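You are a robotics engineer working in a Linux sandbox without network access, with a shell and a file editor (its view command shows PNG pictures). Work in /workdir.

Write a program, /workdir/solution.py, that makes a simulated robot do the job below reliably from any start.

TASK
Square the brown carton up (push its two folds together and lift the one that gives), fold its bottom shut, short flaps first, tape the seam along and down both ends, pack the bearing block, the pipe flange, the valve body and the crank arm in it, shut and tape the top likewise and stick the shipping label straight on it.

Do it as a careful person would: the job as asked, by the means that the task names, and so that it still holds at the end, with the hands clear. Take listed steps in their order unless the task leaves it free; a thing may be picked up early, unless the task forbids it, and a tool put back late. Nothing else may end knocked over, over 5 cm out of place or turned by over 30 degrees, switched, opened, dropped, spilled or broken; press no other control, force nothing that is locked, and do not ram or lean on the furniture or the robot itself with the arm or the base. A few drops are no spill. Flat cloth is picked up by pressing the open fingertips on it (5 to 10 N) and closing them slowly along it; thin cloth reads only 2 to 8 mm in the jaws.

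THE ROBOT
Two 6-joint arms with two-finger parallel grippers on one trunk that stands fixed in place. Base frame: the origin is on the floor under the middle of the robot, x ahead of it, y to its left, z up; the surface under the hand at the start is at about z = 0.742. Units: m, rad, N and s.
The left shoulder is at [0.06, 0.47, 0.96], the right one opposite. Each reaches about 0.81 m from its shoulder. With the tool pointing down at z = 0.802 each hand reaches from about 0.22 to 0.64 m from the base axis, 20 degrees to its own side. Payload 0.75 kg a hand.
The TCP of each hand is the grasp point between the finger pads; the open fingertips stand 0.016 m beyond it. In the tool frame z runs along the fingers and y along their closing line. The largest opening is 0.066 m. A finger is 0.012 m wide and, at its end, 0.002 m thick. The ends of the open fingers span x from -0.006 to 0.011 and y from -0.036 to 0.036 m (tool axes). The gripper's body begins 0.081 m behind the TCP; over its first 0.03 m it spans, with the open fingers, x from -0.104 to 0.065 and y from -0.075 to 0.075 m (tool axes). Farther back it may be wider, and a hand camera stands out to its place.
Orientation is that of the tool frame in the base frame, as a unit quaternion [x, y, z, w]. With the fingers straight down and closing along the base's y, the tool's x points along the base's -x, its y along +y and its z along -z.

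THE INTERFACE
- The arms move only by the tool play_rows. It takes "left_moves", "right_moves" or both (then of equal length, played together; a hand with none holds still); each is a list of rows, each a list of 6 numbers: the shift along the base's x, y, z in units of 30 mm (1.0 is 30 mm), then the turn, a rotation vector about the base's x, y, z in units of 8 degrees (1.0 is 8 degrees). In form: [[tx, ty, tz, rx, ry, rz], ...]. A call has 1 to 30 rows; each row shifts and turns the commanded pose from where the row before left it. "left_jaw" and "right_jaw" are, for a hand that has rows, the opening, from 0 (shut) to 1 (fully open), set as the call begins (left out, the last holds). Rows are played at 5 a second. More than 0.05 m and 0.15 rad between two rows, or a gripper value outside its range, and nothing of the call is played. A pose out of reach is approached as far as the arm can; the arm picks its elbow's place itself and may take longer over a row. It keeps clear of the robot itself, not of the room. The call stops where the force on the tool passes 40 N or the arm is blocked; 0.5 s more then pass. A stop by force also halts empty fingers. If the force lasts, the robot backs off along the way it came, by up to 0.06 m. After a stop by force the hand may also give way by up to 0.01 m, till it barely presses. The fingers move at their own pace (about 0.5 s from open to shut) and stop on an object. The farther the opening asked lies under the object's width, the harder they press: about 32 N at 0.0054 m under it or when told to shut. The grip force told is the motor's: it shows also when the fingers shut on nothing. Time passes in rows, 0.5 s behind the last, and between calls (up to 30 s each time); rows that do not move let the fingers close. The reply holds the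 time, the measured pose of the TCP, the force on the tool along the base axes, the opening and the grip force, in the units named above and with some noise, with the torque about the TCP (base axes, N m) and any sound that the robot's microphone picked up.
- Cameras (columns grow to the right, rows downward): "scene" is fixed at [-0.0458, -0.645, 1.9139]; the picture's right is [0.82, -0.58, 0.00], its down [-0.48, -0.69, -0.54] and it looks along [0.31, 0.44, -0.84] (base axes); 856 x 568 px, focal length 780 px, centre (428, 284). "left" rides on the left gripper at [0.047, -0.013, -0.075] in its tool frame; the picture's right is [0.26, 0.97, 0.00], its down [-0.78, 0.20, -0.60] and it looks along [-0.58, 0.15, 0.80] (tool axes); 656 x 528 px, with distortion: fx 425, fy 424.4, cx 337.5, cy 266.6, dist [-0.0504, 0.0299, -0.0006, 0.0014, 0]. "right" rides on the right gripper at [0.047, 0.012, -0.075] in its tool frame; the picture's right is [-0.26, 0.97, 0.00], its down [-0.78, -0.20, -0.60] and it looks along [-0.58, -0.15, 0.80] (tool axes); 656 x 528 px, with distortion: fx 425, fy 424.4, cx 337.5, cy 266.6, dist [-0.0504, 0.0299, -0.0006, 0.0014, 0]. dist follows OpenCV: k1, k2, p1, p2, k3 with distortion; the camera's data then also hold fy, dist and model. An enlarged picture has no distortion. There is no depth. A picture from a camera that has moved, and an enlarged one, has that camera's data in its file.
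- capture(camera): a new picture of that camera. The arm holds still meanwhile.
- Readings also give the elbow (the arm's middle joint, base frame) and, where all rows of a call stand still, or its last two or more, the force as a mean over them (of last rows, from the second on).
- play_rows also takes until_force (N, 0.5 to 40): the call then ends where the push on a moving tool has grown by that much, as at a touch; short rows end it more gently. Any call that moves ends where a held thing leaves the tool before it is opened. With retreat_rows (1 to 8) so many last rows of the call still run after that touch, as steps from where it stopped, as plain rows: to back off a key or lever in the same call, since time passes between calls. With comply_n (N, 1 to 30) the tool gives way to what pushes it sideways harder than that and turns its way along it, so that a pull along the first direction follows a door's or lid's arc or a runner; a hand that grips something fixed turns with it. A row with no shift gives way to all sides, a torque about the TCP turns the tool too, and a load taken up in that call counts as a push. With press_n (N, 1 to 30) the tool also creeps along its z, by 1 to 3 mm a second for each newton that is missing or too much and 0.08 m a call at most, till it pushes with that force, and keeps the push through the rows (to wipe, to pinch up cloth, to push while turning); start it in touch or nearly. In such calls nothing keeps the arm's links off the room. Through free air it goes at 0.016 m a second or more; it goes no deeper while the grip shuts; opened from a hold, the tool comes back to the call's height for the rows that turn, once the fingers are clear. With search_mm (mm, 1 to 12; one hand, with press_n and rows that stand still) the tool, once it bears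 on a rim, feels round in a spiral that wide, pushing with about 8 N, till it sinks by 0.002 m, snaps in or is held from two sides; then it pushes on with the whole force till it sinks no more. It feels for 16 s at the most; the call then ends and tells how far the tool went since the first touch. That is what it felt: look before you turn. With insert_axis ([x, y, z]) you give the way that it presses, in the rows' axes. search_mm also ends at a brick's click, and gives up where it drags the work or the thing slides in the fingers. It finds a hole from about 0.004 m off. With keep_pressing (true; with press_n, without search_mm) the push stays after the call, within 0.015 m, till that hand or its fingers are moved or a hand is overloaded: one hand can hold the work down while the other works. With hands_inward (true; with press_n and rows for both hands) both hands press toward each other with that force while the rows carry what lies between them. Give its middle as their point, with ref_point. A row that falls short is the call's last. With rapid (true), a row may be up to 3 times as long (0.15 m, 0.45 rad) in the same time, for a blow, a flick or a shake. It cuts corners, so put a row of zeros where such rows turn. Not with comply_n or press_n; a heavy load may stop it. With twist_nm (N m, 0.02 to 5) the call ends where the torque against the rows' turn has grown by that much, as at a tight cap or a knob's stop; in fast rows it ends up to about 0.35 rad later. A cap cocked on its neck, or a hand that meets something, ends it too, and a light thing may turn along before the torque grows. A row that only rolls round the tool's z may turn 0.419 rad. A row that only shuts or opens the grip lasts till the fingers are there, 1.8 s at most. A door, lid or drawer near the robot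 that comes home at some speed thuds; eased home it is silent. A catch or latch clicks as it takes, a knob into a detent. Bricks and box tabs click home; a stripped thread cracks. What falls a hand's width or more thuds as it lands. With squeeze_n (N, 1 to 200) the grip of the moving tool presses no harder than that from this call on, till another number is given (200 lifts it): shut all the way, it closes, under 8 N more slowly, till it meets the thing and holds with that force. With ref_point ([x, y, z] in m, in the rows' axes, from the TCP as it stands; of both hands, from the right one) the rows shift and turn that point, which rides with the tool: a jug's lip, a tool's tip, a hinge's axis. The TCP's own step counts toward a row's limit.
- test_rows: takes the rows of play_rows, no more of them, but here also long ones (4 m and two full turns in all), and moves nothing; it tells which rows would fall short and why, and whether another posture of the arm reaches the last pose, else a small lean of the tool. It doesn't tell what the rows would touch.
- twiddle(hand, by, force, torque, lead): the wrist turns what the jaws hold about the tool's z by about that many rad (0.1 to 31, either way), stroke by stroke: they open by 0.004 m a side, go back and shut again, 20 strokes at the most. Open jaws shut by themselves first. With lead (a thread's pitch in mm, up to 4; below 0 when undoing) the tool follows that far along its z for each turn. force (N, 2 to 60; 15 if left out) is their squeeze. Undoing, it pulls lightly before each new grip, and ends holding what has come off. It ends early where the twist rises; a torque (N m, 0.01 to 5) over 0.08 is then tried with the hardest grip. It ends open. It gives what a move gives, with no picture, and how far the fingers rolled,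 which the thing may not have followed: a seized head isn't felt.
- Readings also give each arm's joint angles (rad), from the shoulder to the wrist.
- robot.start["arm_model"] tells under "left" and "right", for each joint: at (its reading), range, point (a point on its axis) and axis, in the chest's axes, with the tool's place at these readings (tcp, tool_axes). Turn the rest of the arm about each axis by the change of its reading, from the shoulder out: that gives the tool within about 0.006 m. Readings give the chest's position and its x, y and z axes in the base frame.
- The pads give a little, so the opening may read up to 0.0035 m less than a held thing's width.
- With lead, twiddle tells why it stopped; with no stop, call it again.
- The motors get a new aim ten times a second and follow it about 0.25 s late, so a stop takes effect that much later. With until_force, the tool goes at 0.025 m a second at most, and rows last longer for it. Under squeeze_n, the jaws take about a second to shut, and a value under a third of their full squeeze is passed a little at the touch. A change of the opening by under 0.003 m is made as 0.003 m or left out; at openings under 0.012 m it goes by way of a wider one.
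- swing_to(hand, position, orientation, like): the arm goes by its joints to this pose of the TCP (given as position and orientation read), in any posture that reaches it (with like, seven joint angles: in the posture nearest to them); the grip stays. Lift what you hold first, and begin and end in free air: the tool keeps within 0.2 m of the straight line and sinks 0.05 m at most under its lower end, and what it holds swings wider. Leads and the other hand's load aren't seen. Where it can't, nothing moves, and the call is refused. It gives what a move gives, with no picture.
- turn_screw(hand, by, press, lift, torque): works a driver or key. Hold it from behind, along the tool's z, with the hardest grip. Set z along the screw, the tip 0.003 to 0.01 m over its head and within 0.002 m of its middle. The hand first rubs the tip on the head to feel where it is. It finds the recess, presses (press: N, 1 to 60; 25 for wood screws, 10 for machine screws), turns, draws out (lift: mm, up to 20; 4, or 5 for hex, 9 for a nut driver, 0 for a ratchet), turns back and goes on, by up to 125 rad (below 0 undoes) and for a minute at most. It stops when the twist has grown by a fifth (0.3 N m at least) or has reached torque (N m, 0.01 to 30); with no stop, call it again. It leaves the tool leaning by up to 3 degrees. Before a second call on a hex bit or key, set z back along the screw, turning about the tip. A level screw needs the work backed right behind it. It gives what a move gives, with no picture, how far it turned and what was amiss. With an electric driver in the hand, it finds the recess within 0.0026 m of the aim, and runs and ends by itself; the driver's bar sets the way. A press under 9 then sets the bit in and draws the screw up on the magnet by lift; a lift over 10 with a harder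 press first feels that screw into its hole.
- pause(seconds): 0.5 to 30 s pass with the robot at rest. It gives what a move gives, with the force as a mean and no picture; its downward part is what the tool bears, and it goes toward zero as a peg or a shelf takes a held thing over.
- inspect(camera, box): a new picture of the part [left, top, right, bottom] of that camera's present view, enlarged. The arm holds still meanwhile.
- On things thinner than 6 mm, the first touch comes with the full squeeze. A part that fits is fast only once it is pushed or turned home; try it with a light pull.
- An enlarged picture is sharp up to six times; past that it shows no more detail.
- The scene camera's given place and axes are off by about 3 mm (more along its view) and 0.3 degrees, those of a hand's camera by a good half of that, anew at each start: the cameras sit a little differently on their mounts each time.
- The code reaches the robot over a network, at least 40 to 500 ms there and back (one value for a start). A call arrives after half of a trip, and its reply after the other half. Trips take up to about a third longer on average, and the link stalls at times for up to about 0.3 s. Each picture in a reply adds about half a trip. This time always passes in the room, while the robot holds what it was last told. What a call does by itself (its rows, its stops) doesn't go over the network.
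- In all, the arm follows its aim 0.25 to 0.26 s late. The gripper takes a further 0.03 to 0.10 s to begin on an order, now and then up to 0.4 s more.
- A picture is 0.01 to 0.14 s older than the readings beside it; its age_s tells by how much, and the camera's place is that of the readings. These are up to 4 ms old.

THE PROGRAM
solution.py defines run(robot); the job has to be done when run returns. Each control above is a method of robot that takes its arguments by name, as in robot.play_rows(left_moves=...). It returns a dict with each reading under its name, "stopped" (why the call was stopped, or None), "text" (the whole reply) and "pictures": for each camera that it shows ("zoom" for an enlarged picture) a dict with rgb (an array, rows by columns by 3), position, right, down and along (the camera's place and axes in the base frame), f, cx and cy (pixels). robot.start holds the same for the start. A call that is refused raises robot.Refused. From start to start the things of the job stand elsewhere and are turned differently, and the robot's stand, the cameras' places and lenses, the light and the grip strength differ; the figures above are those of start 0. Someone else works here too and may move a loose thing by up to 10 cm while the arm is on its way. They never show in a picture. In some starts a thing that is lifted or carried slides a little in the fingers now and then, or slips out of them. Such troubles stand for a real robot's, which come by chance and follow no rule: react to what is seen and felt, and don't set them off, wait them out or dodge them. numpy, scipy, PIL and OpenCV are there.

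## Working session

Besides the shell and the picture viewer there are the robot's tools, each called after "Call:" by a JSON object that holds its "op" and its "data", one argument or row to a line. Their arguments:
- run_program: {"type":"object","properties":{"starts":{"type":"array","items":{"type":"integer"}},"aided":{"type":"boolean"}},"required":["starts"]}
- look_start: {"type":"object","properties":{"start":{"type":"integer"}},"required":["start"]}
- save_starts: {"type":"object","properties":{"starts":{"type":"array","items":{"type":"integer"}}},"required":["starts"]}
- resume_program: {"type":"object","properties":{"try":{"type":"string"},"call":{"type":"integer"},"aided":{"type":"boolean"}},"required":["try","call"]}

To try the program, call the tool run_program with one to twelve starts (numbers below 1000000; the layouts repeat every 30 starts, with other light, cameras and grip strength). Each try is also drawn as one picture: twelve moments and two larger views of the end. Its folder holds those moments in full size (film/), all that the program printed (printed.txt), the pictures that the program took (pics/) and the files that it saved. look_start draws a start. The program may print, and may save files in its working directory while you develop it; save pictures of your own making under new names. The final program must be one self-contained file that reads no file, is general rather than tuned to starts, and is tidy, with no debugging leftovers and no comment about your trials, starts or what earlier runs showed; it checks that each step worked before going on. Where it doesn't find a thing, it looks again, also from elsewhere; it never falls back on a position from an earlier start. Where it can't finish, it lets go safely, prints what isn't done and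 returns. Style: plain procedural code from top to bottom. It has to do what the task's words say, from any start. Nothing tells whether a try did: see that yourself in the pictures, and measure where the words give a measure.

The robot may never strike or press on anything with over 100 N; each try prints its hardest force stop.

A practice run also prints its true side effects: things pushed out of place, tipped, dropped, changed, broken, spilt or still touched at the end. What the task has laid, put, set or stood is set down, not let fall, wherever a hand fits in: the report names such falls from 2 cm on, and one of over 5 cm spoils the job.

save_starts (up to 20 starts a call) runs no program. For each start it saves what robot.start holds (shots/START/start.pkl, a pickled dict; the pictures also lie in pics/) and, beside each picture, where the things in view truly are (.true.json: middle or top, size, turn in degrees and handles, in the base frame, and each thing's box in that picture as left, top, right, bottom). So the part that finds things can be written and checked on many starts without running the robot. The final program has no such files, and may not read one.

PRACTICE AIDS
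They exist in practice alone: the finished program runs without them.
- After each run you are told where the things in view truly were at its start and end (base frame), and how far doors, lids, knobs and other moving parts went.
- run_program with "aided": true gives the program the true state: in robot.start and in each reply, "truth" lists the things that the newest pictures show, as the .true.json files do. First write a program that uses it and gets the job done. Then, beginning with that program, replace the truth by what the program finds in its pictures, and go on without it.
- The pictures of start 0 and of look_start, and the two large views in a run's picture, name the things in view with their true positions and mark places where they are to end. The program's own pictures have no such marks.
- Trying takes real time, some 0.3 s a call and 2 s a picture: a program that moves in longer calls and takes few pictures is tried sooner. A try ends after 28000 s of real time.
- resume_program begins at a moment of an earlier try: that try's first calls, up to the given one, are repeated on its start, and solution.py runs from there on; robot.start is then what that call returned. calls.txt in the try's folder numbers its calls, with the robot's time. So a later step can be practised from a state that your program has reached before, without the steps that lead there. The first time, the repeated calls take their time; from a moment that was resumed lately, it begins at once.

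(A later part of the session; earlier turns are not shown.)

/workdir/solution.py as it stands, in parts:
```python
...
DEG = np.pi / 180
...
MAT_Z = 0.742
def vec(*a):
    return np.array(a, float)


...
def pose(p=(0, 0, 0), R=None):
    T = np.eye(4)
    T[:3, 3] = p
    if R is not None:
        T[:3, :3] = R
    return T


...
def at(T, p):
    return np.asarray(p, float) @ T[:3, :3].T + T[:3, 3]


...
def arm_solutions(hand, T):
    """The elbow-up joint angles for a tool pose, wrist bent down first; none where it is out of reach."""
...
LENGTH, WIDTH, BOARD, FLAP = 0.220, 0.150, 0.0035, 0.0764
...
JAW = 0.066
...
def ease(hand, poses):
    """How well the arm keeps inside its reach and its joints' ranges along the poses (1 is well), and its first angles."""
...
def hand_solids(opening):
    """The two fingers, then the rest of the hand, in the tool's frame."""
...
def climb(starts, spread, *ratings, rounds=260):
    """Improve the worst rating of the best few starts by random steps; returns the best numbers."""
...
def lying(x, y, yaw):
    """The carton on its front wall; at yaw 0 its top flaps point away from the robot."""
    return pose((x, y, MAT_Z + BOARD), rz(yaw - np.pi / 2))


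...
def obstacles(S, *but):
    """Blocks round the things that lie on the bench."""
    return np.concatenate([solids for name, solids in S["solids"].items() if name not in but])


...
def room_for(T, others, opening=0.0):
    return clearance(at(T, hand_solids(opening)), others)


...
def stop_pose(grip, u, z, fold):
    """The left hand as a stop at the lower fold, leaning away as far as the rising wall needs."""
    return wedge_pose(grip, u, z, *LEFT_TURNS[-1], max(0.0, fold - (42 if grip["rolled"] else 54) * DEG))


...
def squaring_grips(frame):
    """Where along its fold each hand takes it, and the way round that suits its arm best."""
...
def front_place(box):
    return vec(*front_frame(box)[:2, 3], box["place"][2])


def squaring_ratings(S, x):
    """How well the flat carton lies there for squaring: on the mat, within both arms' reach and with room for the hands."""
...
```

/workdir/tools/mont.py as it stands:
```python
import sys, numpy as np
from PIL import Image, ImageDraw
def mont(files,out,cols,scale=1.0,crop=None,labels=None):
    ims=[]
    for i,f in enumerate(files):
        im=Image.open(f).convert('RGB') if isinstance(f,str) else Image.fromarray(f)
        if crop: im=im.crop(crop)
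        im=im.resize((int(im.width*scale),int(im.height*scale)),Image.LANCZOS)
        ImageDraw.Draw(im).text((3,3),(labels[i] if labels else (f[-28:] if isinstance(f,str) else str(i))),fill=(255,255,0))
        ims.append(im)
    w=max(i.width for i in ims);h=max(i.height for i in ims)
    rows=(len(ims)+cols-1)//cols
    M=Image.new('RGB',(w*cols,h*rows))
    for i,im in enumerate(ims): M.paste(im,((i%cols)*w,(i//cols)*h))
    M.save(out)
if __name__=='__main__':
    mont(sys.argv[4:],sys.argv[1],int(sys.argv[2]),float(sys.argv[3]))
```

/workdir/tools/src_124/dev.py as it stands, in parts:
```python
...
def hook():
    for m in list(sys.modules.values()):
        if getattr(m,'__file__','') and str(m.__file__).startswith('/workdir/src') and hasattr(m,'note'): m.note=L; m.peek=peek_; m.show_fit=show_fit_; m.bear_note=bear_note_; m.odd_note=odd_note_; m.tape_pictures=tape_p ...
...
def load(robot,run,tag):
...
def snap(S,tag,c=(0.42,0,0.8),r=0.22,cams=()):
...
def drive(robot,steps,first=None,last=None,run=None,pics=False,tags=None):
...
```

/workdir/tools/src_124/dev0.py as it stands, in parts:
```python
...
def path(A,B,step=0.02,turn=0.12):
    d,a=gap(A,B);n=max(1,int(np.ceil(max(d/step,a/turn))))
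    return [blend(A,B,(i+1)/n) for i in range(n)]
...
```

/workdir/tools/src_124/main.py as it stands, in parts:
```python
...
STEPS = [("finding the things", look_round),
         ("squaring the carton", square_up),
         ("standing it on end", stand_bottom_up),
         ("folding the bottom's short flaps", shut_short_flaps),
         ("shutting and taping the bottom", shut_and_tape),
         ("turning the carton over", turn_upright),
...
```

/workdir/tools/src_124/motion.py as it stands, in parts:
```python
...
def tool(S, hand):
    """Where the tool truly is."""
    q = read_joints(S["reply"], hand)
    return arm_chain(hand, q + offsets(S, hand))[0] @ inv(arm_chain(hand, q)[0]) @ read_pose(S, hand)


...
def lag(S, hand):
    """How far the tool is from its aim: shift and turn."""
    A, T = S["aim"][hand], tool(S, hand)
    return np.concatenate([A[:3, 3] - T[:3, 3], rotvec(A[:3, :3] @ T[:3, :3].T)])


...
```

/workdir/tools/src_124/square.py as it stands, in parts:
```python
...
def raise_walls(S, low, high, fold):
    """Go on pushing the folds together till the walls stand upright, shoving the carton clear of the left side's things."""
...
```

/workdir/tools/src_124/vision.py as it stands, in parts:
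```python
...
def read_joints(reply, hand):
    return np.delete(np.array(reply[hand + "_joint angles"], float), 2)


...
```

View /tmp/m.png

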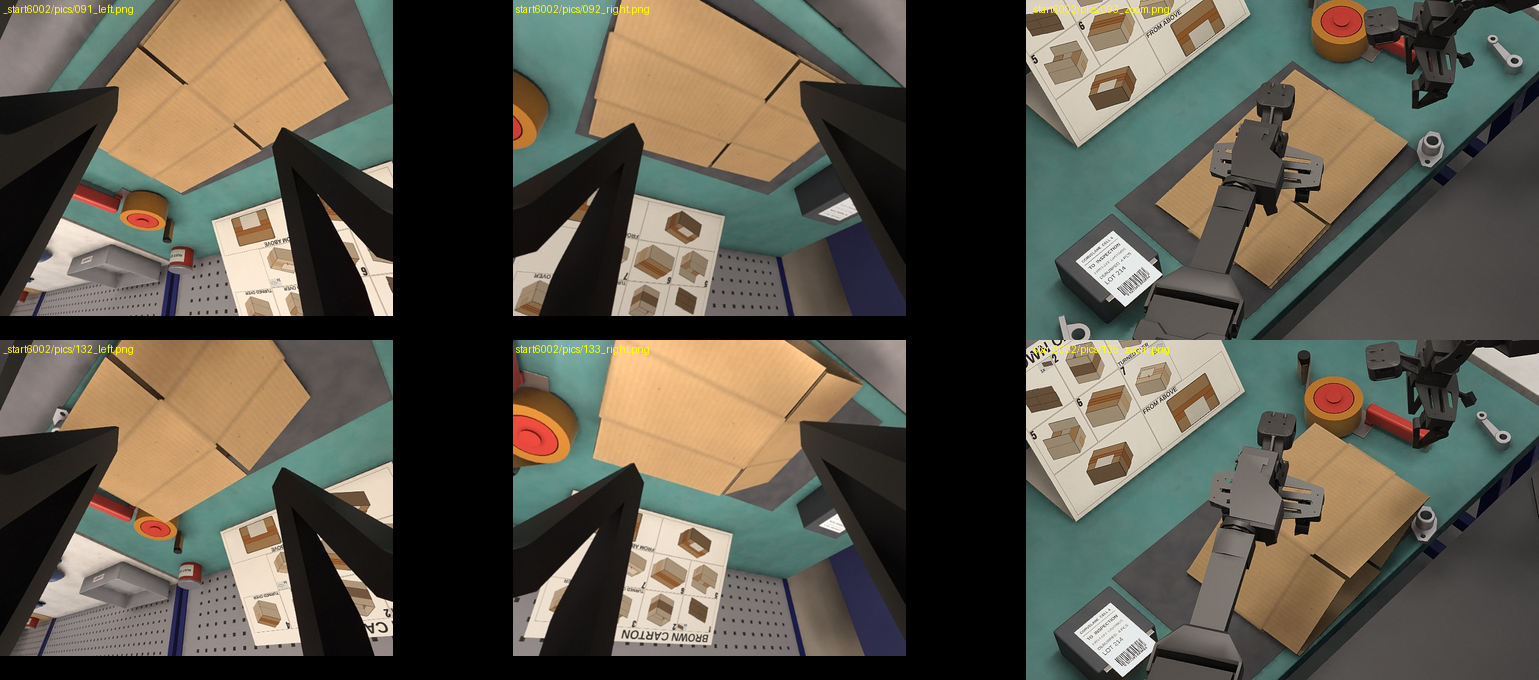

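```bash
cd /workdir && cat tools/go.sh; cat src/dev.py | head -150; sed -n '/the job$/,$p' solution.py
```

```text
#!/bin/bash
# usage: [P=1] go.sh [run tag] [last] : write the dev driver
cd /workdir
if [ -n "$2" ]; then A="first='$2',run='$1',"; grep "== saved $2 " runs/$1/log.txt; fi
[ -n "$3" ] && A="${A}last='$3',"
[ -n "$P" ] && A="${A}pics=True,"
cat > solution.py <<EOT
import sys; sys.path[:0]=['/workdir/src','/workdir/tools']
from main import *
from dev import *
hook(); watch_travel()
def run(robot):
    drive(robot,STEPS,$A)
EOT
python3 -c "import solution"
import pickle,sys,os,json
import motion
from motion import *
LOG=[None]
def fmt(x):
    if isinstance(x,np.ndarray): return np.round(x,4).tolist() if x.dtype.kind=='f' else x.tolist()
    if isinstance(x,(float,np.floating)): return round(float(x),4)
    if isinstance(x,(tuple,list)): return [fmt(y) for y in x]
    if isinstance(x,dict): return {k:fmt(y) for k,y in x.items()}
    return x
def L(*a):
    if LOG[0] is None: LOG[0]=open('log.txt','w')
    print(*[fmt(x) for x in a],file=LOG[0],flush=True)
def hook():
    for m in list(sys.modules.values()):
        if getattr(m,'__file__','') and str(m.__file__).startswith('/workdir/src') and hasattr(m,'note'): m.note=L; m.peek=peek_; m.show_fit=show_fit_; m.bear_note=bear_note_; m.odd_note=odd_note_; m.tape_pictures=tape_pictures_; m.true_side=true_side_
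def save(S,tag):
    n=S['robot']._n-1+S.get('call0',0)
    d={k:v for k,v in S.items() if k not in('robot','views')}
    d['call0']=n
    d['scene']={k:v for k,v in d['scene'].items() if k in('rgb','T','f','c','camera','read')}
    pickle.dump(d,open(f'state_{tag}.pkl','wb')); L('== saved',tag,'call',n,'t',S['reply']['t'])
def load(robot,run,tag):
    S=pickle.load(open(f'/workdir/runs/{run}/state_{tag}.pkl','rb')); S['robot']=robot
    if 'joints' not in S:
        S['joints']={h:read_joints(S['reply'],h)+offsets(S,h) for h in HANDS};S['heading']={h:np.zeros(6) for h in HANDS}
    for k in('push','pushing'): S.setdefault(k,{h:np.zeros(3) for h in HANDS})
    if int(run[:3])<68:
        for h in HANDS: S['bias'][h][3:]=S['bias'][h][3:]@S['aim'][h][:3,:3]
    S.setdefault('point',{h:TIP for h in HANDS});S.setdefault('load',{h:(TIP,0.0) for h in HANDS})
    if int(run[:3])<73:
        for h in HANDS:
            S['bias'][h]=np.zeros(6);O=orders_for(S,h,[S['aim'][h]])[0][0];A=S['order'][h]
            S['bias'][h]=np.concatenate([A[:3,3]-O[:3,3],rotvec(O[:3,:3].T@A[:3,:3])])
    S.setdefault('cast',{c:np.zeros(2) for c in (*HANDS,'scene')});S.setdefault('scene known',True);S.setdefault('grip',None);S.setdefault('taken',{});S.setdefault("gun's place",S['things'].get('tape gun'))
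    return S
def truth(r):
    return {t['name'].replace('brown carton ',''):t for t in r.get('truth',[])}
def show(S,tag='',hands=HANDS):
    r=S['reply']
    for h in hands: L(tag,h,'t',r['t'],'tip',tip(S,h),'lag',(lag(S,h)[:3]*1000).round(1),(lag(S,h)[3:]/DEG).round(1),'F',r[h+'_contact_force'],'w',width(S,h))
def angles(S,tag='',r=None):
    t=truth(r or S['reply'])
    c=t.get('brown carton',{})
    if c: CARTON[0]=c
    up=c and c['centre'][2]<.83 and abs(c['tilt']-90)<30
    L(tag,c.get('centre'),c.get('yaw'),c.get('tilt'),' '.join(sorted(''.join(w[0] if w!='back' else 'k' for w in k.split())+'=%.0f'%v['now'] for k,v in t.items() if 'now' in v and abs(v['now'])>2.5 and k not in('back wall','right wall') and not (up and 'bottom' in k and abs(v['now']-90)<4))))
def snap(S,tag,c=(0.42,0,0.8),r=0.22,cams=()):
    uv=project(S['scene'],np.array(c)+block((-r*0.7,-r,-0.06),(r*0.7,r,r*0.5)))
    h,w=S['scene']['rgb'].shape[:2]
    k=min(1,max(np.ptp(uv[:,0])/w,np.ptp(uv[:,1])/h,1/6));size=k*vec(w,h)
    co=np.clip((uv.min(0)+uv.max(0)-size)/2,0,vec(w,h)-size)
    rr=S['robot'].inspect(camera='scene',box=[int(v) for v in (*co,*(co+size))])
    S['snapn']=S.get('snapn',0)+1
    cv2.imwrite(f"s_{S['snapn']:03d}_{tag}.png",rr['pictures']['zoom']['rgb'][...,::-1])
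    for cam in cams:
        cv2.imwrite(f"s_{S['snapn']:03d}_{tag}_{cam}.png",S['robot'].capture(camera=cam)['pictures'][cam]['rgb'][...,::-1])
    if 'truth' in rr: angles(S,tag,rr)
    return rr
def fold(S,tag='',cams=()):
    t=truth(snap(S,tag,cams=cams))
    return t['left wall']['now'] if 'left wall' in t else t['right wall']['now'] if 'right wall' in t else 180-t['back wall']['now']
def draw(v,groups):
    im=v['rgb'].copy()
    im[v['hidden']>0]=im[v['hidden']>0]//2+np.array([0,0,60],'u1')
    for name,sol in groups:
        s=(line_samples if sol.shape[1]==2 else outline_samples)(v,v['T'],sol,3)
        if len(s):
            for p in project(v,edge_points(sol.reshape(-1,3),s)): cv2.circle(im,(int(round(p[0])),int(round(p[1]))),1,(255,0,255),-1)
    return im
NF=[0]
def show_fit_(views,groups):
    NF[0]+=1
    cv2.imwrite(f'f_{NF[0]:03d}.png',np.hstack([cv2.resize(draw(v,groups),(int(v['rgb'].shape[1]*400/v['rgb'].shape[0]),400),interpolation=cv2.INTER_AREA) for v in views])[...,::-1])
def true_things(start):
    d=pickle.load(open('/workdir/tools/layouts.pkl','rb'))[start%30]
    return {n:t for n,t in d.items() if 'carton' not in n}
def true_obstacles(start):
    out=[]
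    for n,t in true_things(start).items():
        s=np.array(t['size'])/2;lo,hi=t['foot_top_z']
        if abs(t['tilt']-90)<30: s=s[[0,2,1]]
        out.append(at(pose((*t['centre'][:2],0),rz(t['yaw']*DEG)),block((-s[0],-s[1],lo),(s[0],s[1],hi))))
    return np.array(out)
def keep_view(v,tag):
    pickle.dump({k:v[k] for k in v if k in('rgb','T','f','c','camera','read','hidden','joints','jitter')},open(f'view_{tag}.pkl','wb'))
    cv2.imwrite(f's_v_{tag}.png',v['rgb'][...,::-1])
def load_view(path):
    v=pickle.load(open(path,'rb'))
    soft=cv2.GaussianBlur(v['rgb'].astype(np.float32),(0,0),0.7);log=np.log(soft+6)
    v.update(soft=soft,red=log[...,0]-log[...,1],blue=log[...,2]-log[...,1],light=log[...,1]);return v
def fake_things(S,start):
    from things import SHAPES,remember,thing_frame
    T=true_things(start);S['things']={};S['solids']={};S.setdefault('packed',[])
    for n in SHAPES:
        t=T.get(n) or T.get({'label':'shipping label','tape gun':'red tape gun'}.get(n))
        if t is None: t={'centre':{'tape gun':(.55,-.37),'valve body':(.3,.5),'label':(.58,.3)}[n],'yaw':-90 if n=='label' else 0}
        remember(S,n,thing_frame(*t['centre'][:2],(t['yaw']+90*(n=='label'))*DEG))
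TAGS='seen square up short1 tape1 over open packed short2 tape2 label'.split()
PICS=[False]
def peek_(S,tag,**k):
    if PICS[0] or tag in('STOP','FAILED'): snap(S,tag,**k)
    else: angles(S,tag)
def drive(robot,steps,first=None,last=None,run=None,pics=False,tags=None):
    import traceback,time,motion,main
    names=tags or TAGS; PICS[0]=pics
    S=load(robot,run,first) if first else motion.begin(robot)
    for n,(_,f) in list(zip(names,steps))[names.index(first)+1 if first else 0:names.index(last)+1 if last else None]:
        t0=time.process_time()
        try: f(S)
        except Exception as e:
            L('!! FAILED',n,repr(e),traceback.format_exc()[-600:] if not isinstance(e,Trouble) else '')
            print('FAILED',n,repr(e)); snap(S,'FAILED'); return S
        if n=='seen' and os.path.exists('/workdir/tools/CARD'): snap(S,'card',c=(0.78,0.0,0.85),r=0.2)
        save(S,n); L('cpu',round(time.process_time()-t0,1))
    if not last: main.clear_hands(S); snap(S,'end')
    return S
def bear_note_(S,k):
    r=lambda v:' '.join('%.1f'%x for x in v)
    angles(S,'bear %d L %s | %s R %s | %s'%(k,r(S['push']['left']),r(lag(S,'left')[:3]*1000),r(S['push']['right']),r(lag(S,'right')[:3]*1000)))
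def tape_strip(box,views,tag):
    from seam import seam_points
    P=seam_points(box,np.arange(-.215,.215,.0005),np.arange(-.06,.06,.0005))
    cv2.imwrite(f't_{tag}.png',np.vstack([sample(v['rgb'],project(v,P)).transpose(1,0,2) for v in views])[...,::-1])

def tape_pictures_(S,box):
    from seam import end_view
    box=box|{'flaps':box['flaps']|{k:np.pi/2 for k in (('front',-1),('back',-1),('left',-1),('right',-1))}}
    vs=[end_view(S,box,e) for e in (-1,1)]; tag=box['stance'][:2]
    for v,e in zip(vs,'ab'): keep_view(v,tag+e)
    pickle.dump(box,open(f'box_{tag}.pkl','wb')); tape_strip(box,vs,tag)

CARTON=[None]
def true_side_(S):
    t=truth(S['reply']); g=t.get('red tape gun'); c=t.get('brown carton') or CARTON[0]
    if not g or not c: return '?'
    a=c['yaw']*DEG; yh=vec(-np.sin(a),np.cos(a),0); up=1 if abs(wrap(a-150*DEG))<1.5 else -1
    G=tool(S,'right')@inv(S['grip']); dy=wrap((g['yaw']-c['yaw']+180)*DEG+np.pi*(up<0)); flat=abs(G[2,0])<.8
    return '[z %.0f y %.0f %s]'%((g['foot_top_z'][0]+.012-c['centre'][2]-.0518)*1000,((np.array(g['centre'])-c['centre'])@yh*up-.0768*up-(.15*np.sin(dy) if flat else .1415*np.sin((g['tilt']-90)*DEG)))*1000,'yaw %.0f'%(dy/DEG) if flat else 't%s'%g['tilt'])

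def odd_note_(S):
    for l in S['reply']['text'].split('\n'):
        if l.strip() and not l.startswith(('t:','left_','right_','chest','truth','heard: rip','heard: snap','left joints allow','right joints allow')): L('odd',l[:200])

def watch_travel():
    import main,inspect
    plain=motion.free_path
    GS=main.SHAPES['tape gun']['solids']+main.GUN_NOSE[2]*EZ
    def watched(S,hand,T,floor):
        P=plain(S,hand,T,floor)
# ---------------------------------------------------------------- the job


def working_place(S, stance, y, yaw):
    """The standing carton as near to the robot as the bench's edge allows."""
    flaps = {key: SHUT for key in FLAP_KEYS[4:] if stance == "upright"}
    return carton_state(stance, max(0.36, S["mat"][0] - BENCH_EDGE + 0.115), y, yaw * DEG, flaps=flaps)


def bring_to(S, y, yaw, within):
    """Slide the carton to its working place, unless it stands near enough."""
    for _ in range(3):
        box = S["box"]
        goal = box | {"place": working_place(S, box["stance"], y, yaw)["place"]}
        if np.all(np.abs(box["place"] - goal["place"]) < within):
            return
        attempt(S, shift_carton, box, goal)
        find_carton(S, goal, box)


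def keep_in_reach(S):
    if S["box"]["stance"] == "upright":
        bring_to(S, -0.03, 64, (0.028, 0.03, 9 * DEG))
    else:
        bring_to(S, -0.06, 62, (0.04, 0.04, 13 * DEG))


def long_angles(box):
    return [flap_angle(box, wall) for wall in LONG_FLAP.values()]


def with_long_flaps(box, *pairs):
    return [with_flaps(with_flaps(box, left, "back"), right, "front") for left, right in pairs]


def look_round(S):
    S["box"] = lying_box(survey(S), FLAT_FOLD)
    missing = scan(S, SHAPES)
    if missing:
        raise Trouble("the %s can't be found" % missing[0])
    S["gun's place"] = S["things"]["tape gun"]
    find_carton(S, S["box"], fold_spread=0.01)


def stand_bottom_up(S):
    for _ in range(3):
        box, goal = S["box"], working_place(S, "bottom up", -0.06, 62)
        attempt(S, stand_on_end, box, goal)
        if find_carton(S, goal | {"fold": box["fold"]}, box, loose=UPPER_FLAPS)["stance"] == "bottom up":
            return
    raise Trouble("the carton doesn't stand on end")


def shut_short_flaps(S):
    for _ in range(4):
        keep_in_reach(S)
        box = S["box"]
        felt = attempt(S, fold_short_flaps, box)
        box = find_carton(S, *(with_flaps(with_flaps(box, left, "left"), right, "right")
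                               for left in (86, 0) for right in (86, 0)), loose=UPPER_FLAPS)
        if felt and min(flap_angle(box, hand) for hand in HANDS) > 40:
            S["box"] = with_flaps(box, 86, *HANDS)
            return
    raise Trouble("the short flaps don't stay in")


def shut_long_flaps(S):
    """Ends with the left hand holding both flaps down."""
    for _ in range(5):
        keep_in_reach(S)
        box = S["box"]
        if min(long_angles(box)) < -15:
            attempt(S, swing_long_flaps, box, 32)
        elif attempt(S, hold_long_flaps if min(long_angles(box)) > 68 else fold_long_flaps, box):
            held = find_carton(S, *with_long_flaps(box, (90, 90), (90, 35), (35, 90), (15, 15)), hands=["right"],
                               loose=UPPER_FLAPS[::2])
            if min(long_angles(held)) > 70:
                return
            withdraw(S, "left")
        find_carton(S, *with_long_flaps(box | {"place": S["box"]["place"]}, (5, 5), (35, 35), (60, 60), (5, 35), (35, 5)), box,
                    loose=UPPER_FLAPS[::2])
    raise Trouble("the long flaps don't shut")


def put_gun_back(S):
    for _ in range(4):
        if S["grip"] is None:
            attempt(S, straighten_gun)
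            return
        attempt(S, lay_gun_down)
    raise Trouble("the tape gun can't be laid down")


def shut_and_tape(S):
    for passes in range(3):
        shut_long_flaps(S)
        box = S["box"]
        if attempt(S, take_gun):
            attempt(S, lay_tape, box)
        put_gun_back(S)
        box = find_carton(S, *with_long_flaps(box, (90, 90), (60, 60), (35, 35)), loose=UPPER_FLAPS[::2])
        if min(long_angles(box)) > 68:
            box = S["box"] = with_flaps(box, 90, *WALLS)
            shown = tape_shown(box, S["views"] + [end_view(S, box, end) for end in (-1, 1)])
            if 0 not in (shown[1:-1] if passes else shown):
                return
    raise Trouble("the seam isn't taped from end to end")


def turn_upright(S):
    for _ in range(3):
        bring_to(S, -0.06, 66, (0.03, 0.025, 7 * DEG))
        box, goal = S["box"], working_place(S, "upright", -0.06, 66)
        attempt(S, turn_over, box, goal)
        unturned = box | {"place": find_carton(S, goal, loose=UPPER_FLAPS)["place"]}
        if np.nansum(tape_shown(unturned, S["views"])[3:-3]) < 6:
            return
        S["box"] = unturned
    raise Trouble("the carton isn't turned over")


def open_for_packing(S):
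    """The long flaps are bent outward, to make room for the hands."""
    bring_to(S, -0.02, 63, (0.012, 0.012, 5 * DEG))
    for _ in range(3):
        box = S["box"]
        attempt(S, swing_long_flaps, box, -80)
        if max(long_angles(find_carton(S, *with_long_flaps(box, (-40, -40), (-10, -10)), loose=UPPER_FLAPS))) < -20:
            return
    raise Trouble("the long flaps don't stay open")


def pack_parts(S):
    for name in PARTS:
        keep_in_reach(S)
        pack(S, name)


STEPS = [("finding the things", look_round),
         ("squaring the carton", square_up),
         ("standing it on end", stand_bottom_up),
         ("folding the bottom's short flaps", shut_short_flaps),
         ("shutting and taping the bottom", shut_and_tape),
         ("turning the carton over", turn_upright),
         ("opening its top", open_for_packing),
         ("packing the parts", pack_parts),
         ("folding the top's short flaps", shut_short_flaps),
         ("shutting and taping the top", shut_and_tape),
         ("sticking the label on", stick_label)]


def clear_hands(S):
    back_off(S)
    if S["grip"] is not None:
        lay_gun_down(S)
    travel(S, parked("left"), parked("right"), floor=0.98, jaws={hand: JAW for hand in HANDS})


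def run(robot):
    S = begin(robot)
    for k, (_, step) in enumerate(STEPS):
        try:
            step(S)
        except Exception as trouble:
            print("Giving up, since %s. Not done: %s." % (trouble, ", ".join(what for what, _ in STEPS[k:])))
            break
    else:
        print("The carton is packed, taped and labelled.")
    try:
        attempt(S, clear_hands)
    except Exception as trouble:
        print("The hands aren't parked, since %s." % trouble)
```

```bash
cd /workdir && python3 - <<'EOF'
import glob,re
# number of short 'feel' calls in each set-down, from the call times
for d in sorted(glob.glob('runs/12[56]_start*')):
    L=[l.split() for l in open(d+'/calls.txt')]
    k=''.join({'play_rows':'p','pause':'z','capture':'c','inspect':'i','swing_to':'s'}[l[3]] for l in L)
    t=[float(l[1]) for l in L]
    out=[]
    for m in re.finditer(r'zc(p{14,}(?:ss)?p*)zccip+zcp',k):
        a,b=m.span(1)
        if t[a]<500 or t[a]>1150: continue
        dt=[t[i]-t[i-1] for i in range(a,b)]
        out.append((b-a))
    print(d[-4:],out)
d='runs/126_start6013'
L=[l.split() for l in open(d+'/calls.txt')]
print(' '.join('%s:%.1f%s'%(l[0],float(l[1])-float(p[1]),'' if l[3]=='play_rows' else l[3][0]) for p,l in zip(L[470:545],L[471:546])))
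EOF
P=runs/126_start6013/pics; python3 tools/mont.py /tmp/m.png 4 0.5 $P/526_left.png $P/531_left.png $P/552_left.png $P/558_left.png
```

```text
5010 [19, 19, 16, 17]
5011 [19, 19, 19, 21]
5013 [15, 18, 18, 21]
5015 [21, 21, 18, 21]
5016 [18, 24, 18, 23]
5018 [20, 20, 17, 23]
5019 [18, 22, 20, 21]
5021 [20, 17, 21, 19]
5028 [20, 17, 17, 21]
5030 [21, 20, 17, 24]
5031 [20, 18, 20, 23]
5039 [19, 17, 17, 21]
6002 [20, 19, 23, 20]
6004 [18, 19, 18, 17]
6007 [20, 20, 23, 22]
6010 [17, 19, 17, 19]
6012 [20, 21, 18, 20]
6013 [19, 22, 18, 26]
6014 [24, 21, 23, 21]
6015 [17, 19, 18, 21]
6016 [17, 22, 18, 20]
6017 [21, 20, 21, 20]
6019 [20, 24, 21, 22]
6022 [18, 19, 19, 17]
472:0.7 473:1.1p 474:0.1c 475:0.1c 476:0.2i 477:3.2 478:2.4 479:1.2p 480:0.1c 481:3.8 482:1.2 483:0.8 484:1.0p 485:0.1c 486:1.3 487:1.7 488:1.6 489:1.0 490:3.3 491:0.7 492:1.4 493:0.8 494:1.4 495:0.8 496:0.8 497:1.1 498:0.8 499:0.8 500:0.8 501:1.1 502:1.3 503:1.8 504:2.6 505:1.1p 506:0.0c 507:0.2c 508:0.1i 509:4.6 510:1.0p 511:0.1c 512:4.0 513:2.1 514:1.2p 515:0.0c 516:1.9 517:1.2 518:0.8 519:1.0p 520:0.1c 521:1.3 522:0.7 523:0.8 524:1.8 525:1.6 526:0.9 527:4.8 528:1.4 529:0.8 530:1.3 531:0.8 532:1.2 533:0.8 534:0.7 535:0.8 536:0.8 537:0.8 538:0.7 539:1.2 540:1.4 541:1.8 542:4.5 543:1.0p 544:0.1c 545:0.2c 546:0.1i
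```

View /tmp/m.png

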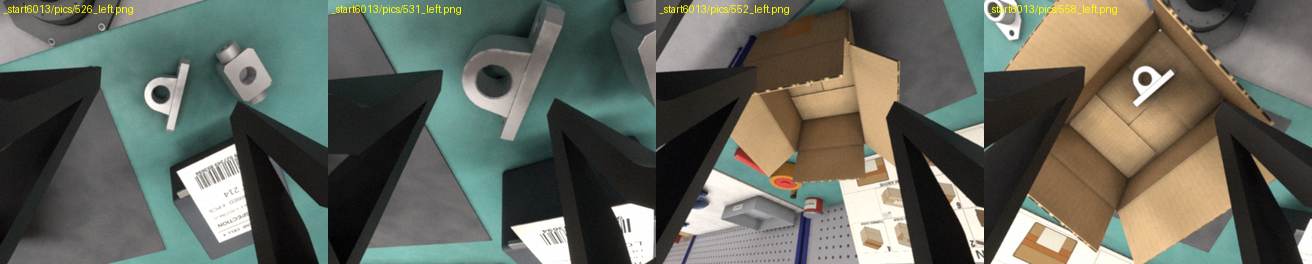

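```bash
cd /workdir && python3 - <<'EOF'
import glob,re,numpy as np,ast
rows=[]
for f in sorted(glob.glob('runs/11[578]_start*/log.txt')+glob.glob('runs/124_start*/log.txt')):
    plan=None
    for l in open(f):
        if l.startswith('pack plan'):
            m=re.match(r'pack plan (.*?) (\[.*?\]) (\[.*?\]) (\[.*?\])',l); plan=(m.group(1),ast.literal_eval(m.group(4)))
        if l.startswith('set down'):
            a=re.findall(r'\[.*?\]',l); d=ast.literal_eval(a[0]); lg=ast.literal_eval(a[1])
            rows.append((plan[0],d[2],lg[2],np.hypot(*plan[1][1:]),f.split('/')[1]))
for n in ('bearing block','pipe flange','valve body','crank arm'):
    R=[r for r in rows if r[0]==n]
    z=np.array([r[1] for r in R]); lg=np.array([r[2] for r in R]); t=np.array([r[3] for r in R])
    print(n,len(R),'z over plan pct',np.percentile(z,[0,10,50,90,100]).round(1),'lag',np.percentile(lg,[0,50,100]).round(1),'tilt',np.percentile(t,[0,50,90,100]).round(1))
print([(r[0][:5],round(r[1],1),round(r[2],1),round(r[3]),r[4]) for r in sorted(rows,key=lambda r:-r[1])[:10]])
EOF
grep -l "let fall" runs/*/printed.txt 2>/dev/null | head; sed -n '/^def settle/,/^def feel/p' src/motion.py; sed -n '/^def lag/,/^def settle/p' src/motion.py
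```

```text
bearing block 43 z over plan pct [-6.7 -3.5 -1.2  3.5 10.2] lag [-10.4  -4.8  -1.8] tilt [11.4 12.  13.4 14.3]
pipe flange 43 z over plan pct [-3.9 -2.7 -1.2  1.6  8.5] lag [-7.5 -4.3 -1.5] tilt [ 7.  10.3 11.2 11.7]
valve body 43 z over plan pct [-5.1 -3.7 -1.4  1.6  5.9] lag [-8.1 -4.2 -1.3] tilt [ 7.8 11.6 12.8 13.5]
crank arm 43 z over plan pct [-11.   -8.7  -6.3  -4.1   2.2] lag [-6.8 -3.8 -0. ] tilt [ 8.8 11.8 12.7 15.2]
[('beari', 10.2, -6.2, 12, '117_start131'), ('beari', 9.0, -2.0, 12, '117_start133'), ('beari', 8.8, -1.8, 14, '115_start114'), ('pipe ', 8.5, -1.5, 11, '117_start131'), ('beari', 6.4, -2.4, 13, '115_start95'), ('valve', 5.9, -4.9, 10, '124_start7'), ('pipe ', 5.9, -1.9, 11, '124_start1069'), ('valve', 5.3, -1.3, 11, '117_start120'), ('pipe ', 4.4, -3.4, 9, '117_start129'), ('valve', 4.2, -3.2, 9, '118_start127')]
def settle(S, *hands, within=0.002, tries=3):
    """In free air, take out what the soft joints leave between the aim and the tool."""
    for _ in range(tries):
        off = [hand for hand in hands if np.linalg.norm(lag(S, hand)[:3]) > within or np.linalg.norm(lag(S, hand)[3:]) > 0.03]
        if not off:
            return
        for hand in off:
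            miss = joints_for(hand, tool(S, hand), S["joints"][hand]) - S["joints"][hand]
            S["heading"][hand] = np.clip(S["heading"][hand] - miss / (0.25 * STICKING) * (np.abs(miss) > 0.12 * DEG), -1, 1)
            limit = np.repeat([0.045, 0.16], 3)
            behind = np.concatenate([lag(S, hand)[:3], lag(S, hand)[3:] @ S["aim"][hand][:3, :3]])
            S["bias"][hand] = np.clip(S["bias"][hand] + 0.8 * behind, -limit, limit)
        follow(S, **{hand: [S["aim"][hand]] for hand in off})


def feel(S, hand, way, limit, step=0.002, behind=0.0035):
def lag(S, hand):
    """How far the tool is from its aim: shift and turn."""
    A, T = S["aim"][hand], tool(S, hand)
    return np.concatenate([A[:3, 3] - T[:3, 3], rotvec(A[:3, :3] @ T[:3, :3].T)])


def settle(S, *hands, within=0.002, tries=3):
```

```bash
cd /workdir && sed -n '/^# .* taping$/,/^# .* looking at the tape/p' solution.py
```

```text
# ---------------------------------------------------------------- taping

END, OFF_FACE, ROLL_STEP = LENGTH / 2 + BOARD, 0.012, 0.009
# For each face: the way and strength of the push, the roller's first and last place in the seam's frame, the gun's lean
# at these, how often the roll rasps on the way, which it does once for each two centimetres of tape, and how far the gun gives.
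FAR_WALL = {"into": EX, "press": 3.1,
            "first": vec(-END - ROLLER_RADIUS, 0, -0.0465), "last": vec(-END - ROLLER_RADIUS, 0, -0.008),
            "leans": (0, -3), "rasps": 3, "give": 0.016}
TOP = {"into": -EZ, "press": 4.3,
       "first": vec(0.006 - END, 0, ROLLER_RADIUS), "last": vec(END - 0.009, 0, ROLLER_RADIUS),
       "leans": (-3, -9), "rasps": 12, "give": 0.005}
NEAR_WALL = {"into": -EX, "press": 2.95,
             "first": vec(END + ROLLER_RADIUS, 0, -0.011), "last": vec(END + ROLLER_RADIUS, 0, -0.060),
             "leans": (-77, -69), "rasps": 3, "give": 0.005}


def seam_frame(box):
    """Frame on the middle of the shut carton's top, with x along the seam towards the robot."""
    return pose((*box["place"][:2], middle_frame(box)[2, 3] + HALF_LONG + BOARD / 2), rz(box["place"][2] + np.pi / 2))


def heard(S, sound):
    return any(sound in line for line in S["reply"]["text"].split("\n") if line.startswith("heard"))


def roller_at(S, tape):
    """Where the roller is by the joints: along the seam, beside it and over the top."""
    return at(inv(tape["frame"]), at(tool(S, "right"), S["point"]["right"]))


def taping_pose(S, tape, place, lean):
    """The tool with the roller at a place in the seam's frame and the handle trailing by the lean."""
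    R = np.column_stack([-EZ, -EX, EY]) @ rz(-lean * DEG)
    return tape["frame"] @ pose(place + tape["aside"] * EY - R @ ROLLER, R) @ S["grip"]


def check_grip(S):
    rest(S)
    grip = fit_grip(S, S["grip"])
    if grip is None:
        let_go_of_gun(S)
        raise Trouble("the tape gun has slipped out of the hand")
    carry_gun(S, grip)
    return grip


def roll_to(S, tape, places, lean, push=np.zeros(3), step=0.007):
    """Take the roller through places with a push, both in the seam's frame."""
    S["push"]["right"] = tape["frame"][:3, :3] @ push
    go(S, "right", [taping_pose(S, tape, place, a) for place, a in zip(np.atleast_2d(places), np.resize(lean, 9))], step=step,
       turn=9 * step)


def spot_on(face, way, off=0.0):
    """The roller's place and the gun's lean some way along a face."""
    share = way / np.linalg.norm(face["last"] - face["first"])
    place = face["first"] + share * (face["last"] - face["first"]) - off * face["into"]
    return place, face["leans"][0] + share * (face["leans"][1] - face["leans"][0])


def bear_on(S, tape, face, drag=0.0):
    """Bring the roller to its place on the face. The aim follows what the gun gives, so that the push stays as asked.

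    Returns how far the roller trails."""
    (place, lean), ahead = spot_on(face, tape["way"], -tape["depth"]), unit(face["last"] - face["first"])
    roll_to(S, tape, place + tape["trim"] * EY, lean, tape["press"] * face["into"] + drag * ahead)
    behind = place + tape["aside"] * EY - roller_at(S, tape)
    tape["depth"] = np.clip(tape["depth"] - 0.9 * behind @ face["into"], -0.008, face["give"] + 0.016)
    tape["trim"] = np.clip(tape["trim"] + 0.5 * behind[1], -0.012, 0.012)
    return behind @ ahead


def set_roller(S, tape, face, press):
    """From free air, bring the roller to bear on a face, harder and harder till the roll rasps. Returns the sounds heard."""
    sounds = set()
    check_grip(S)
    roll_to(S, tape, *spot_on(face, tape["way"], OFF_FACE))
    settle(S, "right")
    roll_to(S, tape, *spot_on(face, tape["way"]), 0.4 * press * face["into"])
    tape.update(trim=0.0, depth=face["give"], press=press)
    for more in (0.0, 0.0, 0.25, 0.25 * (tape["rasps"] == 0), 0.25 * (tape["rasps"] == 0)):
        sounds |= {sound for sound in ("rip", "snap") if heard(S, sound)}
        if "rip" in sounds:
            break
        tape["press"] += more
        bear_on(S, tape, face)
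    return sounds | {sound for sound in ("rip", "snap") if heard(S, sound)}


def roll_on(S, tape, face, until):
    """Roll while the tape comes off, and return whether it did all the way.

    At the foot of a wall it may snap on the other seam's tape."""
    drag = 0.6 * (face is not TOP)
    while tape["way"] < until and tape["rasps"] < face["rasps"]:
        tape["way"] = min(tape["way"] + ROLL_STEP, until)
        behind = bear_on(S, tape, face, drag)
        drag = np.clip(drag + 90 * behind, -1.0, 4.0)
        if heard(S, "snap") and face is FAR_WALL and tape["rasps"] == 1 and tape["way"] < 0.02:
            tape["laid"] = tape["way"] - behind - 0.005
            continue
        if heard(S, "snap") and heard(S, "rip") and face is NEAR_WALL and tape["way"] > 0.04:
            return True
        if heard(S, "snap") or tape["way"] - behind - tape["laid"] > 0.033 and not heard(S, "rip"):
            return False
        if heard(S, "rip"):
            tape["laid"], tape["rasps"] = tape["way"] - behind, tape["rasps"] + 1
    return tape["rasps"] == face["rasps"] or until - tape["laid"] < (0.024 if face is TOP else 0.012)


def tape_face(S, tape, face, share=1.0):
    """Roll the tape on over a face, or on from where it stopped.

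    Where the roll falls silent, go back and try again, also to one side. On a wall two rasps may run into one,
    so a single missing one is tried for only once."""
    bearing = tape["face"] is face
    if not bearing:
        tape.update(face=face, way=0.0, laid=0.0, rasps=0)
    for aside, more in ((0, 0), (0, 0.2), (-0.011, 0.2), (0.011, 0.2), (-0.022, 0.4), (0.022, 0.4)):
        if more or not bearing:
            tape["aside"] = aside
            sounds = set_roller(S, tape, face, face["press"] + more)
            if tape["rasps"] == 0 and "rip" in sounds:
                tape["rasps"] = 1
            elif sounds:
                tape["rasps"] = max(tape["rasps"] - 1, 1)
        if tape["rasps"] > 0 and roll_on(S, tape, face, share * np.linalg.norm(face["last"] - face["first"])):
            return
        if more and face is not TOP and tape["rasps"] == face["rasps"] - 1:
            return
        back = tape["laid"] + 0.003
        roll_to(S, tape, *zip(spot_on(face, tape["way"], OFF_FACE), spot_on(face, back, OFF_FACE)))
        tape["way"] = back
    raise Trouble("the tape doesn't come off the roll")


def round_edge(S, tape, after):
    """In free air from the end of one face to the start of the next."""
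    (start, lean), (goal, next_lean) = spot_on(tape["face"], tape["way"], OFF_FACE), spot_on(after, 0.0, OFF_FACE)
    roll_to(S, tape, *spot_on(tape["face"], tape["way"], 0.002))
    roll_to(S, tape, [start, start + 0.85 * after["into"] * ((goal - start) @ after["into"]), goal],
            [lean, next_lean, next_lean], step=0.012)


def hold_beside_seam(S, frame):
    """The left hand gets out of the gun's way and holds the carton down by its left flap."""
    poses = [frame @ tip_pose(vec(-0.02, -0.056, 0),
                              axes(vec(-np.sin(tilt) * np.sin(skew), np.sin(tilt) * np.cos(skew), -np.cos(tilt)), sense * EX))
             for tilt in (35 * DEG, 45 * DEG) for skew in (0, 20 * DEG) for sense in (1, -1)]
    T = best_of(poses, lambda T: ease("left", [T])[0] / 0.7)[0]
    lift_off(S, "left")
    go(S, "left", [shifted(S["aim"]["left"], frame[:3, :3] @ away) for away in ((0.02, 0, 0.016), (0.03, -0.11, 0.016))],
       step=0.015)
    travel(S, left=shifted(T, frame[:3, :3] @ (0, -0.04, 0.03)), floor=frame[2, 3] + 0.03, jaws={"left": JAW})
    go(S, "left", shifted(T, 0.012 * EZ))
    settle(S, "left")
    S["push"]["left"] = -14 * EZ
    go(S, "left", T, step=0.003)


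def cut_tape(S, tape):
    """Tipping the gun on the near wall brings its blade to the tape."""
    place = spot_on(NEAR_WALL, np.clip(tape["way"], 0.037, 0.045))[0]
    check_grip(S)
    for lean in (-62, -52, -46, -41, -36, -31):
        roll_to(S, tape, place - tape["depth"] * EX, lean, -2.3 * EX - 1.0 * EZ)
        if heard(S, "snap") and not heard(S, "rip"):
            break
    roll_to(S, tape, place + 0.035 * EX, lean)


def lay_tape(S, box):
    """Up the far wall, along the seam and down the near wall."""
    tape = {"frame": seam_frame(box), "face": None, "aside": 0.0}
    start = FAR_WALL["first"] - 0.022 * EX
    travel(S, right=taping_pose(S, tape, vec(start[0], 0.08, 0.035), 0), floor=tape["frame"][2, 3] + GUN_HEADROOM)
    check_grip(S)
    roll_to(S, tape, [start * vec(1, 0, 0), start], 0, step=0.015)
    tape_face(S, tape, FAR_WALL)
    round_edge(S, tape, TOP)
    tape_face(S, tape, TOP, 0.55)
    hold_beside_seam(S, tape["frame"])
    tape_face(S, tape, TOP)
    round_edge(S, tape, NEAR_WALL)
    tape_face(S, tape, NEAR_WALL)
    cut_tape(S, tape)
    roll_to(S, tape, vec(0.15, 0.03, 0.05), -30, step=0.015)
    withdraw(S, "left")


# ---------------------------------------------------------------- looking at the tape
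```

```bash
cd /workdir && cat > /tmp/rw.py <<'EOF'
import sys; sys.path[:0]=['/workdir/src','/workdir/tools']
from main import *
from dev import *
import glob,re,ast
for lay in (2,15,22,21,4,7,19):
    fs=[f for f in sorted(glob.glob('/workdir/runs/1[12]*_start*/state_seen.pkl')) if int(f.split('start')[1].split('/')[0])%30==lay]
    if not fs: continue
    S=pickle.load(open(fs[-1],'rb'))
    x=front_place(S['box'])
    if min(squaring_ratings(S,x))<0.65:
        starts=[x]+[vec(a,b,y*DEG) for a in S['mat'][0]+vec(-.02,.02) for b in (-.03,0,.03) for y in (-5,5,15)]
        x=climb(starts,(.012,.012,.05),lambda p:squaring_ratings(S,p),rounds=70)
    low,high=squaring_grips(lying(*x)@pose((0,0,-BOARD)))
    stop=-0.107
    P=[stop_pose(low,stop+0.095*(a-38)/46,0.007,a*DEG) for a in np.linspace(38,84,7)]
    print(lay,fs[-1].split('/')[3],np.round(x,3),'rolled',low['rolled'],'room',[round(room_for(T,obstacles(S),JAW)*1000) for T in P],'low',[round((at(T,hand_solids(JAW))[...,2].min()-MAT_Z)*1000) for T in P],'ease',round(ease('left',P)[0],2))
    print('    q',[np.round(q/DEG).astype(int).tolist() for q in arm_solutions('left',P[-1])][:2])
EOF
python3 /tmp/rw.py; sed -n '/^def room_for/,/^def over_carton/p' solution.py; sed -n '/^def hand_solids/,/^def best_of/p' solution.py
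```

```text
2 124_start1052 [0.412 0.    0.087] rolled False room [34, 39, 41, 28, 19, 17, 13] low [6, 6, 6, 6, 5, 4, 3] ease 0.7
    q [[45, 46, 84, 25, 21, 122]]
15 124_start1065 [ 0.452 -0.03   0.087] rolled False room [34, 42, 52, 47, 42, 41, 36] low [6, 6, 6, 6, 5, 4, 3] ease 0.61
    q [[45, 54, 67, 19, 30, 129]]
22 124_start1012 [0.42  0.03  0.026] rolled False room [34, 35, 43, 37, 35, 34, 28] low [6, 6, 6, 6, 5, 4, 3] ease 0.84
    q [[42, 43, 89, 35, 21, 107]]
21 118_start141 [ 0.478 -0.008  0.281] rolled False room [36, 39, 42, 29, 18, 16, 12] low [6, 6, 6, 6, 5, 4, 3] ease 0.57
    q [[41, 54, 67, 11, 28, 143]]
4 124_start124 [0.376 0.058 0.137] rolled False room [30, 43, 49, 35, 23, 22, 26] low [6, 6, 6, 6, 5, 4, 3] ease 0.48
    q [[43, 37, 103, 43, 12, 104]]
7 124_start7 [0.464 0.    0.262] rolled False room [41, 45, 47, 34, 23, 22, 18] low [6, 6, 6, 6, 5, 4, 3] ease 0.58
    q [[42, 51, 73, 13, 25, 140]]
19 124_start1069 [ 0.421  0.03  -0.087] rolled False room [35, 36, 43, 36, 34, 33, 28] low [6, 6, 6, 6, 5, 4, 3] ease 0.94
    q [[42, 43, 90, 41, 24, 96]]
def room_for(T, others, opening=0.0):
    return clearance(at(T, hand_solids(opening)), others)


def over_carton(box, ahead, aside, twist):
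def hand_solids(opening):
    """The two fingers, then the rest of the hand, in the tool's frame."""
    finger = np.where(BOX_CORNERS[:, 2:] > 0, block((-0.002, 0, 0), (0.010, 0.003, 0.016)),
                      block((-0.032, 0, -0.045), (0.028, 0.024, 0)))
    side = [finger + (0, opening / 2, 0), block((-0.032, opening / 2, -0.081), (0.028, opening / 2 + 0.028, -0.045))]
    return np.array([part * vec(1, s, 1) for part in side for s in (1, -1)] + [
        block((-0.040, -0.076, -0.111), (0.035, 0.076, -0.079)), block((0.030, -0.030, -0.095), (0.066, 0.030, -0.062)),
        block((-0.112, -0.030, -0.137), (-0.040, 0.030, -0.086)), block((-0.036, -0.036, -0.230), (0.036, 0.036, -0.111))])


def clearance(ours, theirs):
    """The least distance between two sets of blocks, a little short if anything; negative where they overlap."""
    edges = np.vstack([(s[:, [1, 2, 4]] - s[:, :1]).reshape(-1, 3) for s in (ours, theirs)])
    edges /= np.linalg.norm(edges, axis=1, keepdims=True) * np.where(edges @ (0.9, 0.3, 0.1) < 0, -1, 1)[:, None]
    edges = edges[np.unique(np.round(edges, 1) @ (441, 21, 1), return_index=True)[1]]
    i, j = np.triu_indices(len(edges), 1)
    ways = np.vstack([edges, np.cross(edges[i], edges[j]), edges[i] + edges[j], edges[i] - edges[j]])
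    ways /= np.maximum(np.linalg.norm(ways, axis=1, keepdims=True), 1e-9)
    a, b = ours @ ways.T, theirs @ ways.T
    return np.maximum(a.min(1)[:, None] - b.max(1)[None], b.min(1)[None] - a.max(1)[:, None]).max(2).min()


def best_of(options, *ratings):
```

```bash
cd /workdir && cp solution.py /tmp/solution_keep.py && ls src && cat > solution.py <<'EOF'
import sys; sys.path[:0]=['/workdir/src','/workdir/tools']
from main import *
from dev import *
import main
hook()
mod=sys.modules[main.raise_walls.__module__]
plain=mod.move
def moved(S,left=None,right=None,**k):
    if isinstance(left,list) and len(left)==6 and k.get('step')==0.008:
        for a,b in zip(left,right):
            try: plain(S,a,b,**k)
            finally:
                r=S['reply']
                L('raise',r['t'],'F',r['left_contact_force'],'q',(read_joints(r,'left')/DEG).round(0),'lag',(lag(S,'left')[:3]*1000).round(0),(lag(S,'left')[3:]/DEG).round(0),'room',round(room_for(tool(S,'left'),obstacles(S),JAW)*1000),r['stopped'])
        snap(S,'raised',c=(0.42,0.12,0.8),r=0.16)
    else: plain(S,left,right,**k)
mod.move=moved
def run(robot):
    drive(robot,STEPS,last='square')
EOF
python3 -c "import solution"
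```

```text
HEAD.txt
__pycache__
carton.py
dev.py
dev0.py
flaps.py
geom.py
gun.py
label.py
main.py
motion.py
parts.py
seam.py
square.py
survey.py
things.py
vision.py
```

Call:
{"op": "run_program", "data": {
  "starts": [6002],
  "aided": true
}}

```text
start 6002: the program ran to its end; ended at 236 s after 122 calls; force stops 0; side effects: none; picture: runs/127_start6002/film.png
truly, at the start (base frame, m): brown carton middle [0.43, 0.025, 0.744], turned -90.0 degrees; bearing block middle [0.435, 0.369, 0.754], turned -28.0 degrees; brown carton inside top [0.385, 0.025, 0.82], turned -90.0 degrees; pipe flange middle [0.273, -0.281, 0.757], turned -61.0 degrees; valve body middle [0.286, 0.367, 0.757], turned -24.0 degrees; crank arm middle [0.311, -0.532, 0.752], turned -16.0 degrees; shipping label middle [0.45, 0.26, 0.815], turned -90.0 degrees; label feeder middle [0.476, 0.26, 0.777], turned -90.0 degrees; brown carton left wall middle [0.43, 0.06, 0.75], turned to 2.0 degrees (shut 90.0, open 0.0); brown carton left bottom flap middle [0.345, 0.06, 0.75], turned to 0.0 degrees (shut 90.0, open 0.0); brown carton left top flap middle [0.515, 0.06, 0.75], turned to 0.0 degrees (shut 90.0, open 0.0); brown carton front bottom flap middle [0.341, 0.025, 0.744], turned to 0.0 degrees (shut 90.0, open 0.0); brown carton back bottom flap middle [0.341, -0.125, 0.753], turned to 0.0 degrees (shut 90.0, open 0.0); brown carton front top flap middle [0.519, 0.025, 0.744], turned to 0.0 degrees (shut 90.0, open 0.0); brown carton back wall middle [0.43, -0.125, 0.753], turned to 178.0 degrees (shut 90.0, open 0.0); brown carton back top flap middle [0.519, -0.125, 0.753], turned to 0.0 degrees (shut 90.0, open 0.0)
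truly, at the end (base frame, m): brown carton middle [0.418, -0.082, 0.744], turned -90.0 degrees; bearing block middle [0.435, 0.369, 0.754], turned -28.0 degrees; pipe flange middle [0.273, -0.281, 0.757], turned -61.0 degrees; valve body middle [0.286, 0.367, 0.757], turned -24.0 degrees; crank arm middle [0.311, -0.532, 0.752], turned -16.0 degrees; shipping label middle [0.45, 0.26, 0.815], turned -90.0 degrees; brown carton back bottom flap middle [0.329, -0.076, 0.897], turned to 0.0 degrees (shut 90.0, open 0.0); brown carton back wall middle [0.418, -0.076, 0.897], turned to 88.1 degrees (shut 90.0, open 0.0); brown carton left bottom flap middle [0.333, 0.033, 0.821], turned to -0.0 degrees (shut 90.0, open 0.0); brown carton right bottom flap middle [0.333, -0.191, 0.821], turned to -0.0 degrees (shut 90.0, open 0.0); brown carton left wall middle [0.418, 0.033, 0.821], turned to 91.9 degrees (shut 90.0, open 0.0); brown carton right wall middle [0.417, -0.191, 0.821], turned to 91.9 degrees (shut 90.0, open 0.0); brown carton back top flap middle [0.507, -0.077, 0.897], turned to 0.0 degrees (shut 90.0, open 0.0); brown carton left top flap middle [0.503, 0.033, 0.821], turned to -0.0 degrees (shut 90.0, open 0.0); brown carton right top flap middle [0.502, -0.191, 0.821], turned to -0.0 degrees (shut 90.0, open 0.0); brown carton front bottom flap middle [0.329, -0.081, 0.744], turned to 0.2 degrees (shut 90.0, open 0.0)
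truly, parts that move: brown carton left wall turns from 90 (shut) to 0 (open) degrees: 2 at the start, 2 to 135 on the way, 91.9 at the end; brown carton left bottom flap turns from 90 (shut) to 0 (open) degrees: 0 at the start, 0 to 0 on the way, -0 at the end; brown carton left top flap turns from 90 (shut) to 0 (open) degrees: 0 at the start, 0 to 0 on the way, -0 at the end; brown carton front bottom flap turns from 90 (shut) to 0 (open) degrees: 0 at the start, 0 to 0.2 on the way, 0.2 at the end; brown carton back bottom flap turns from 90 (shut) to 0 (open) degrees: 0 at the start, 0 to 0 on the way, 0 at the end; brown carton front top flap turns from 90 (shut) to 0 (open) degrees: 0 at the start, 0 to 0 on the way, 0 at the end; brown carton back wall turns from 90 (shut) to 0 (open) degrees: 178 at the start, 45 to 178 on the way, 88.1 at the end; brown carton back top flap turns from 90 (shut) to 0 (open) degrees: 0 at the start, 0 to 0 on the way, 0 at the end
```

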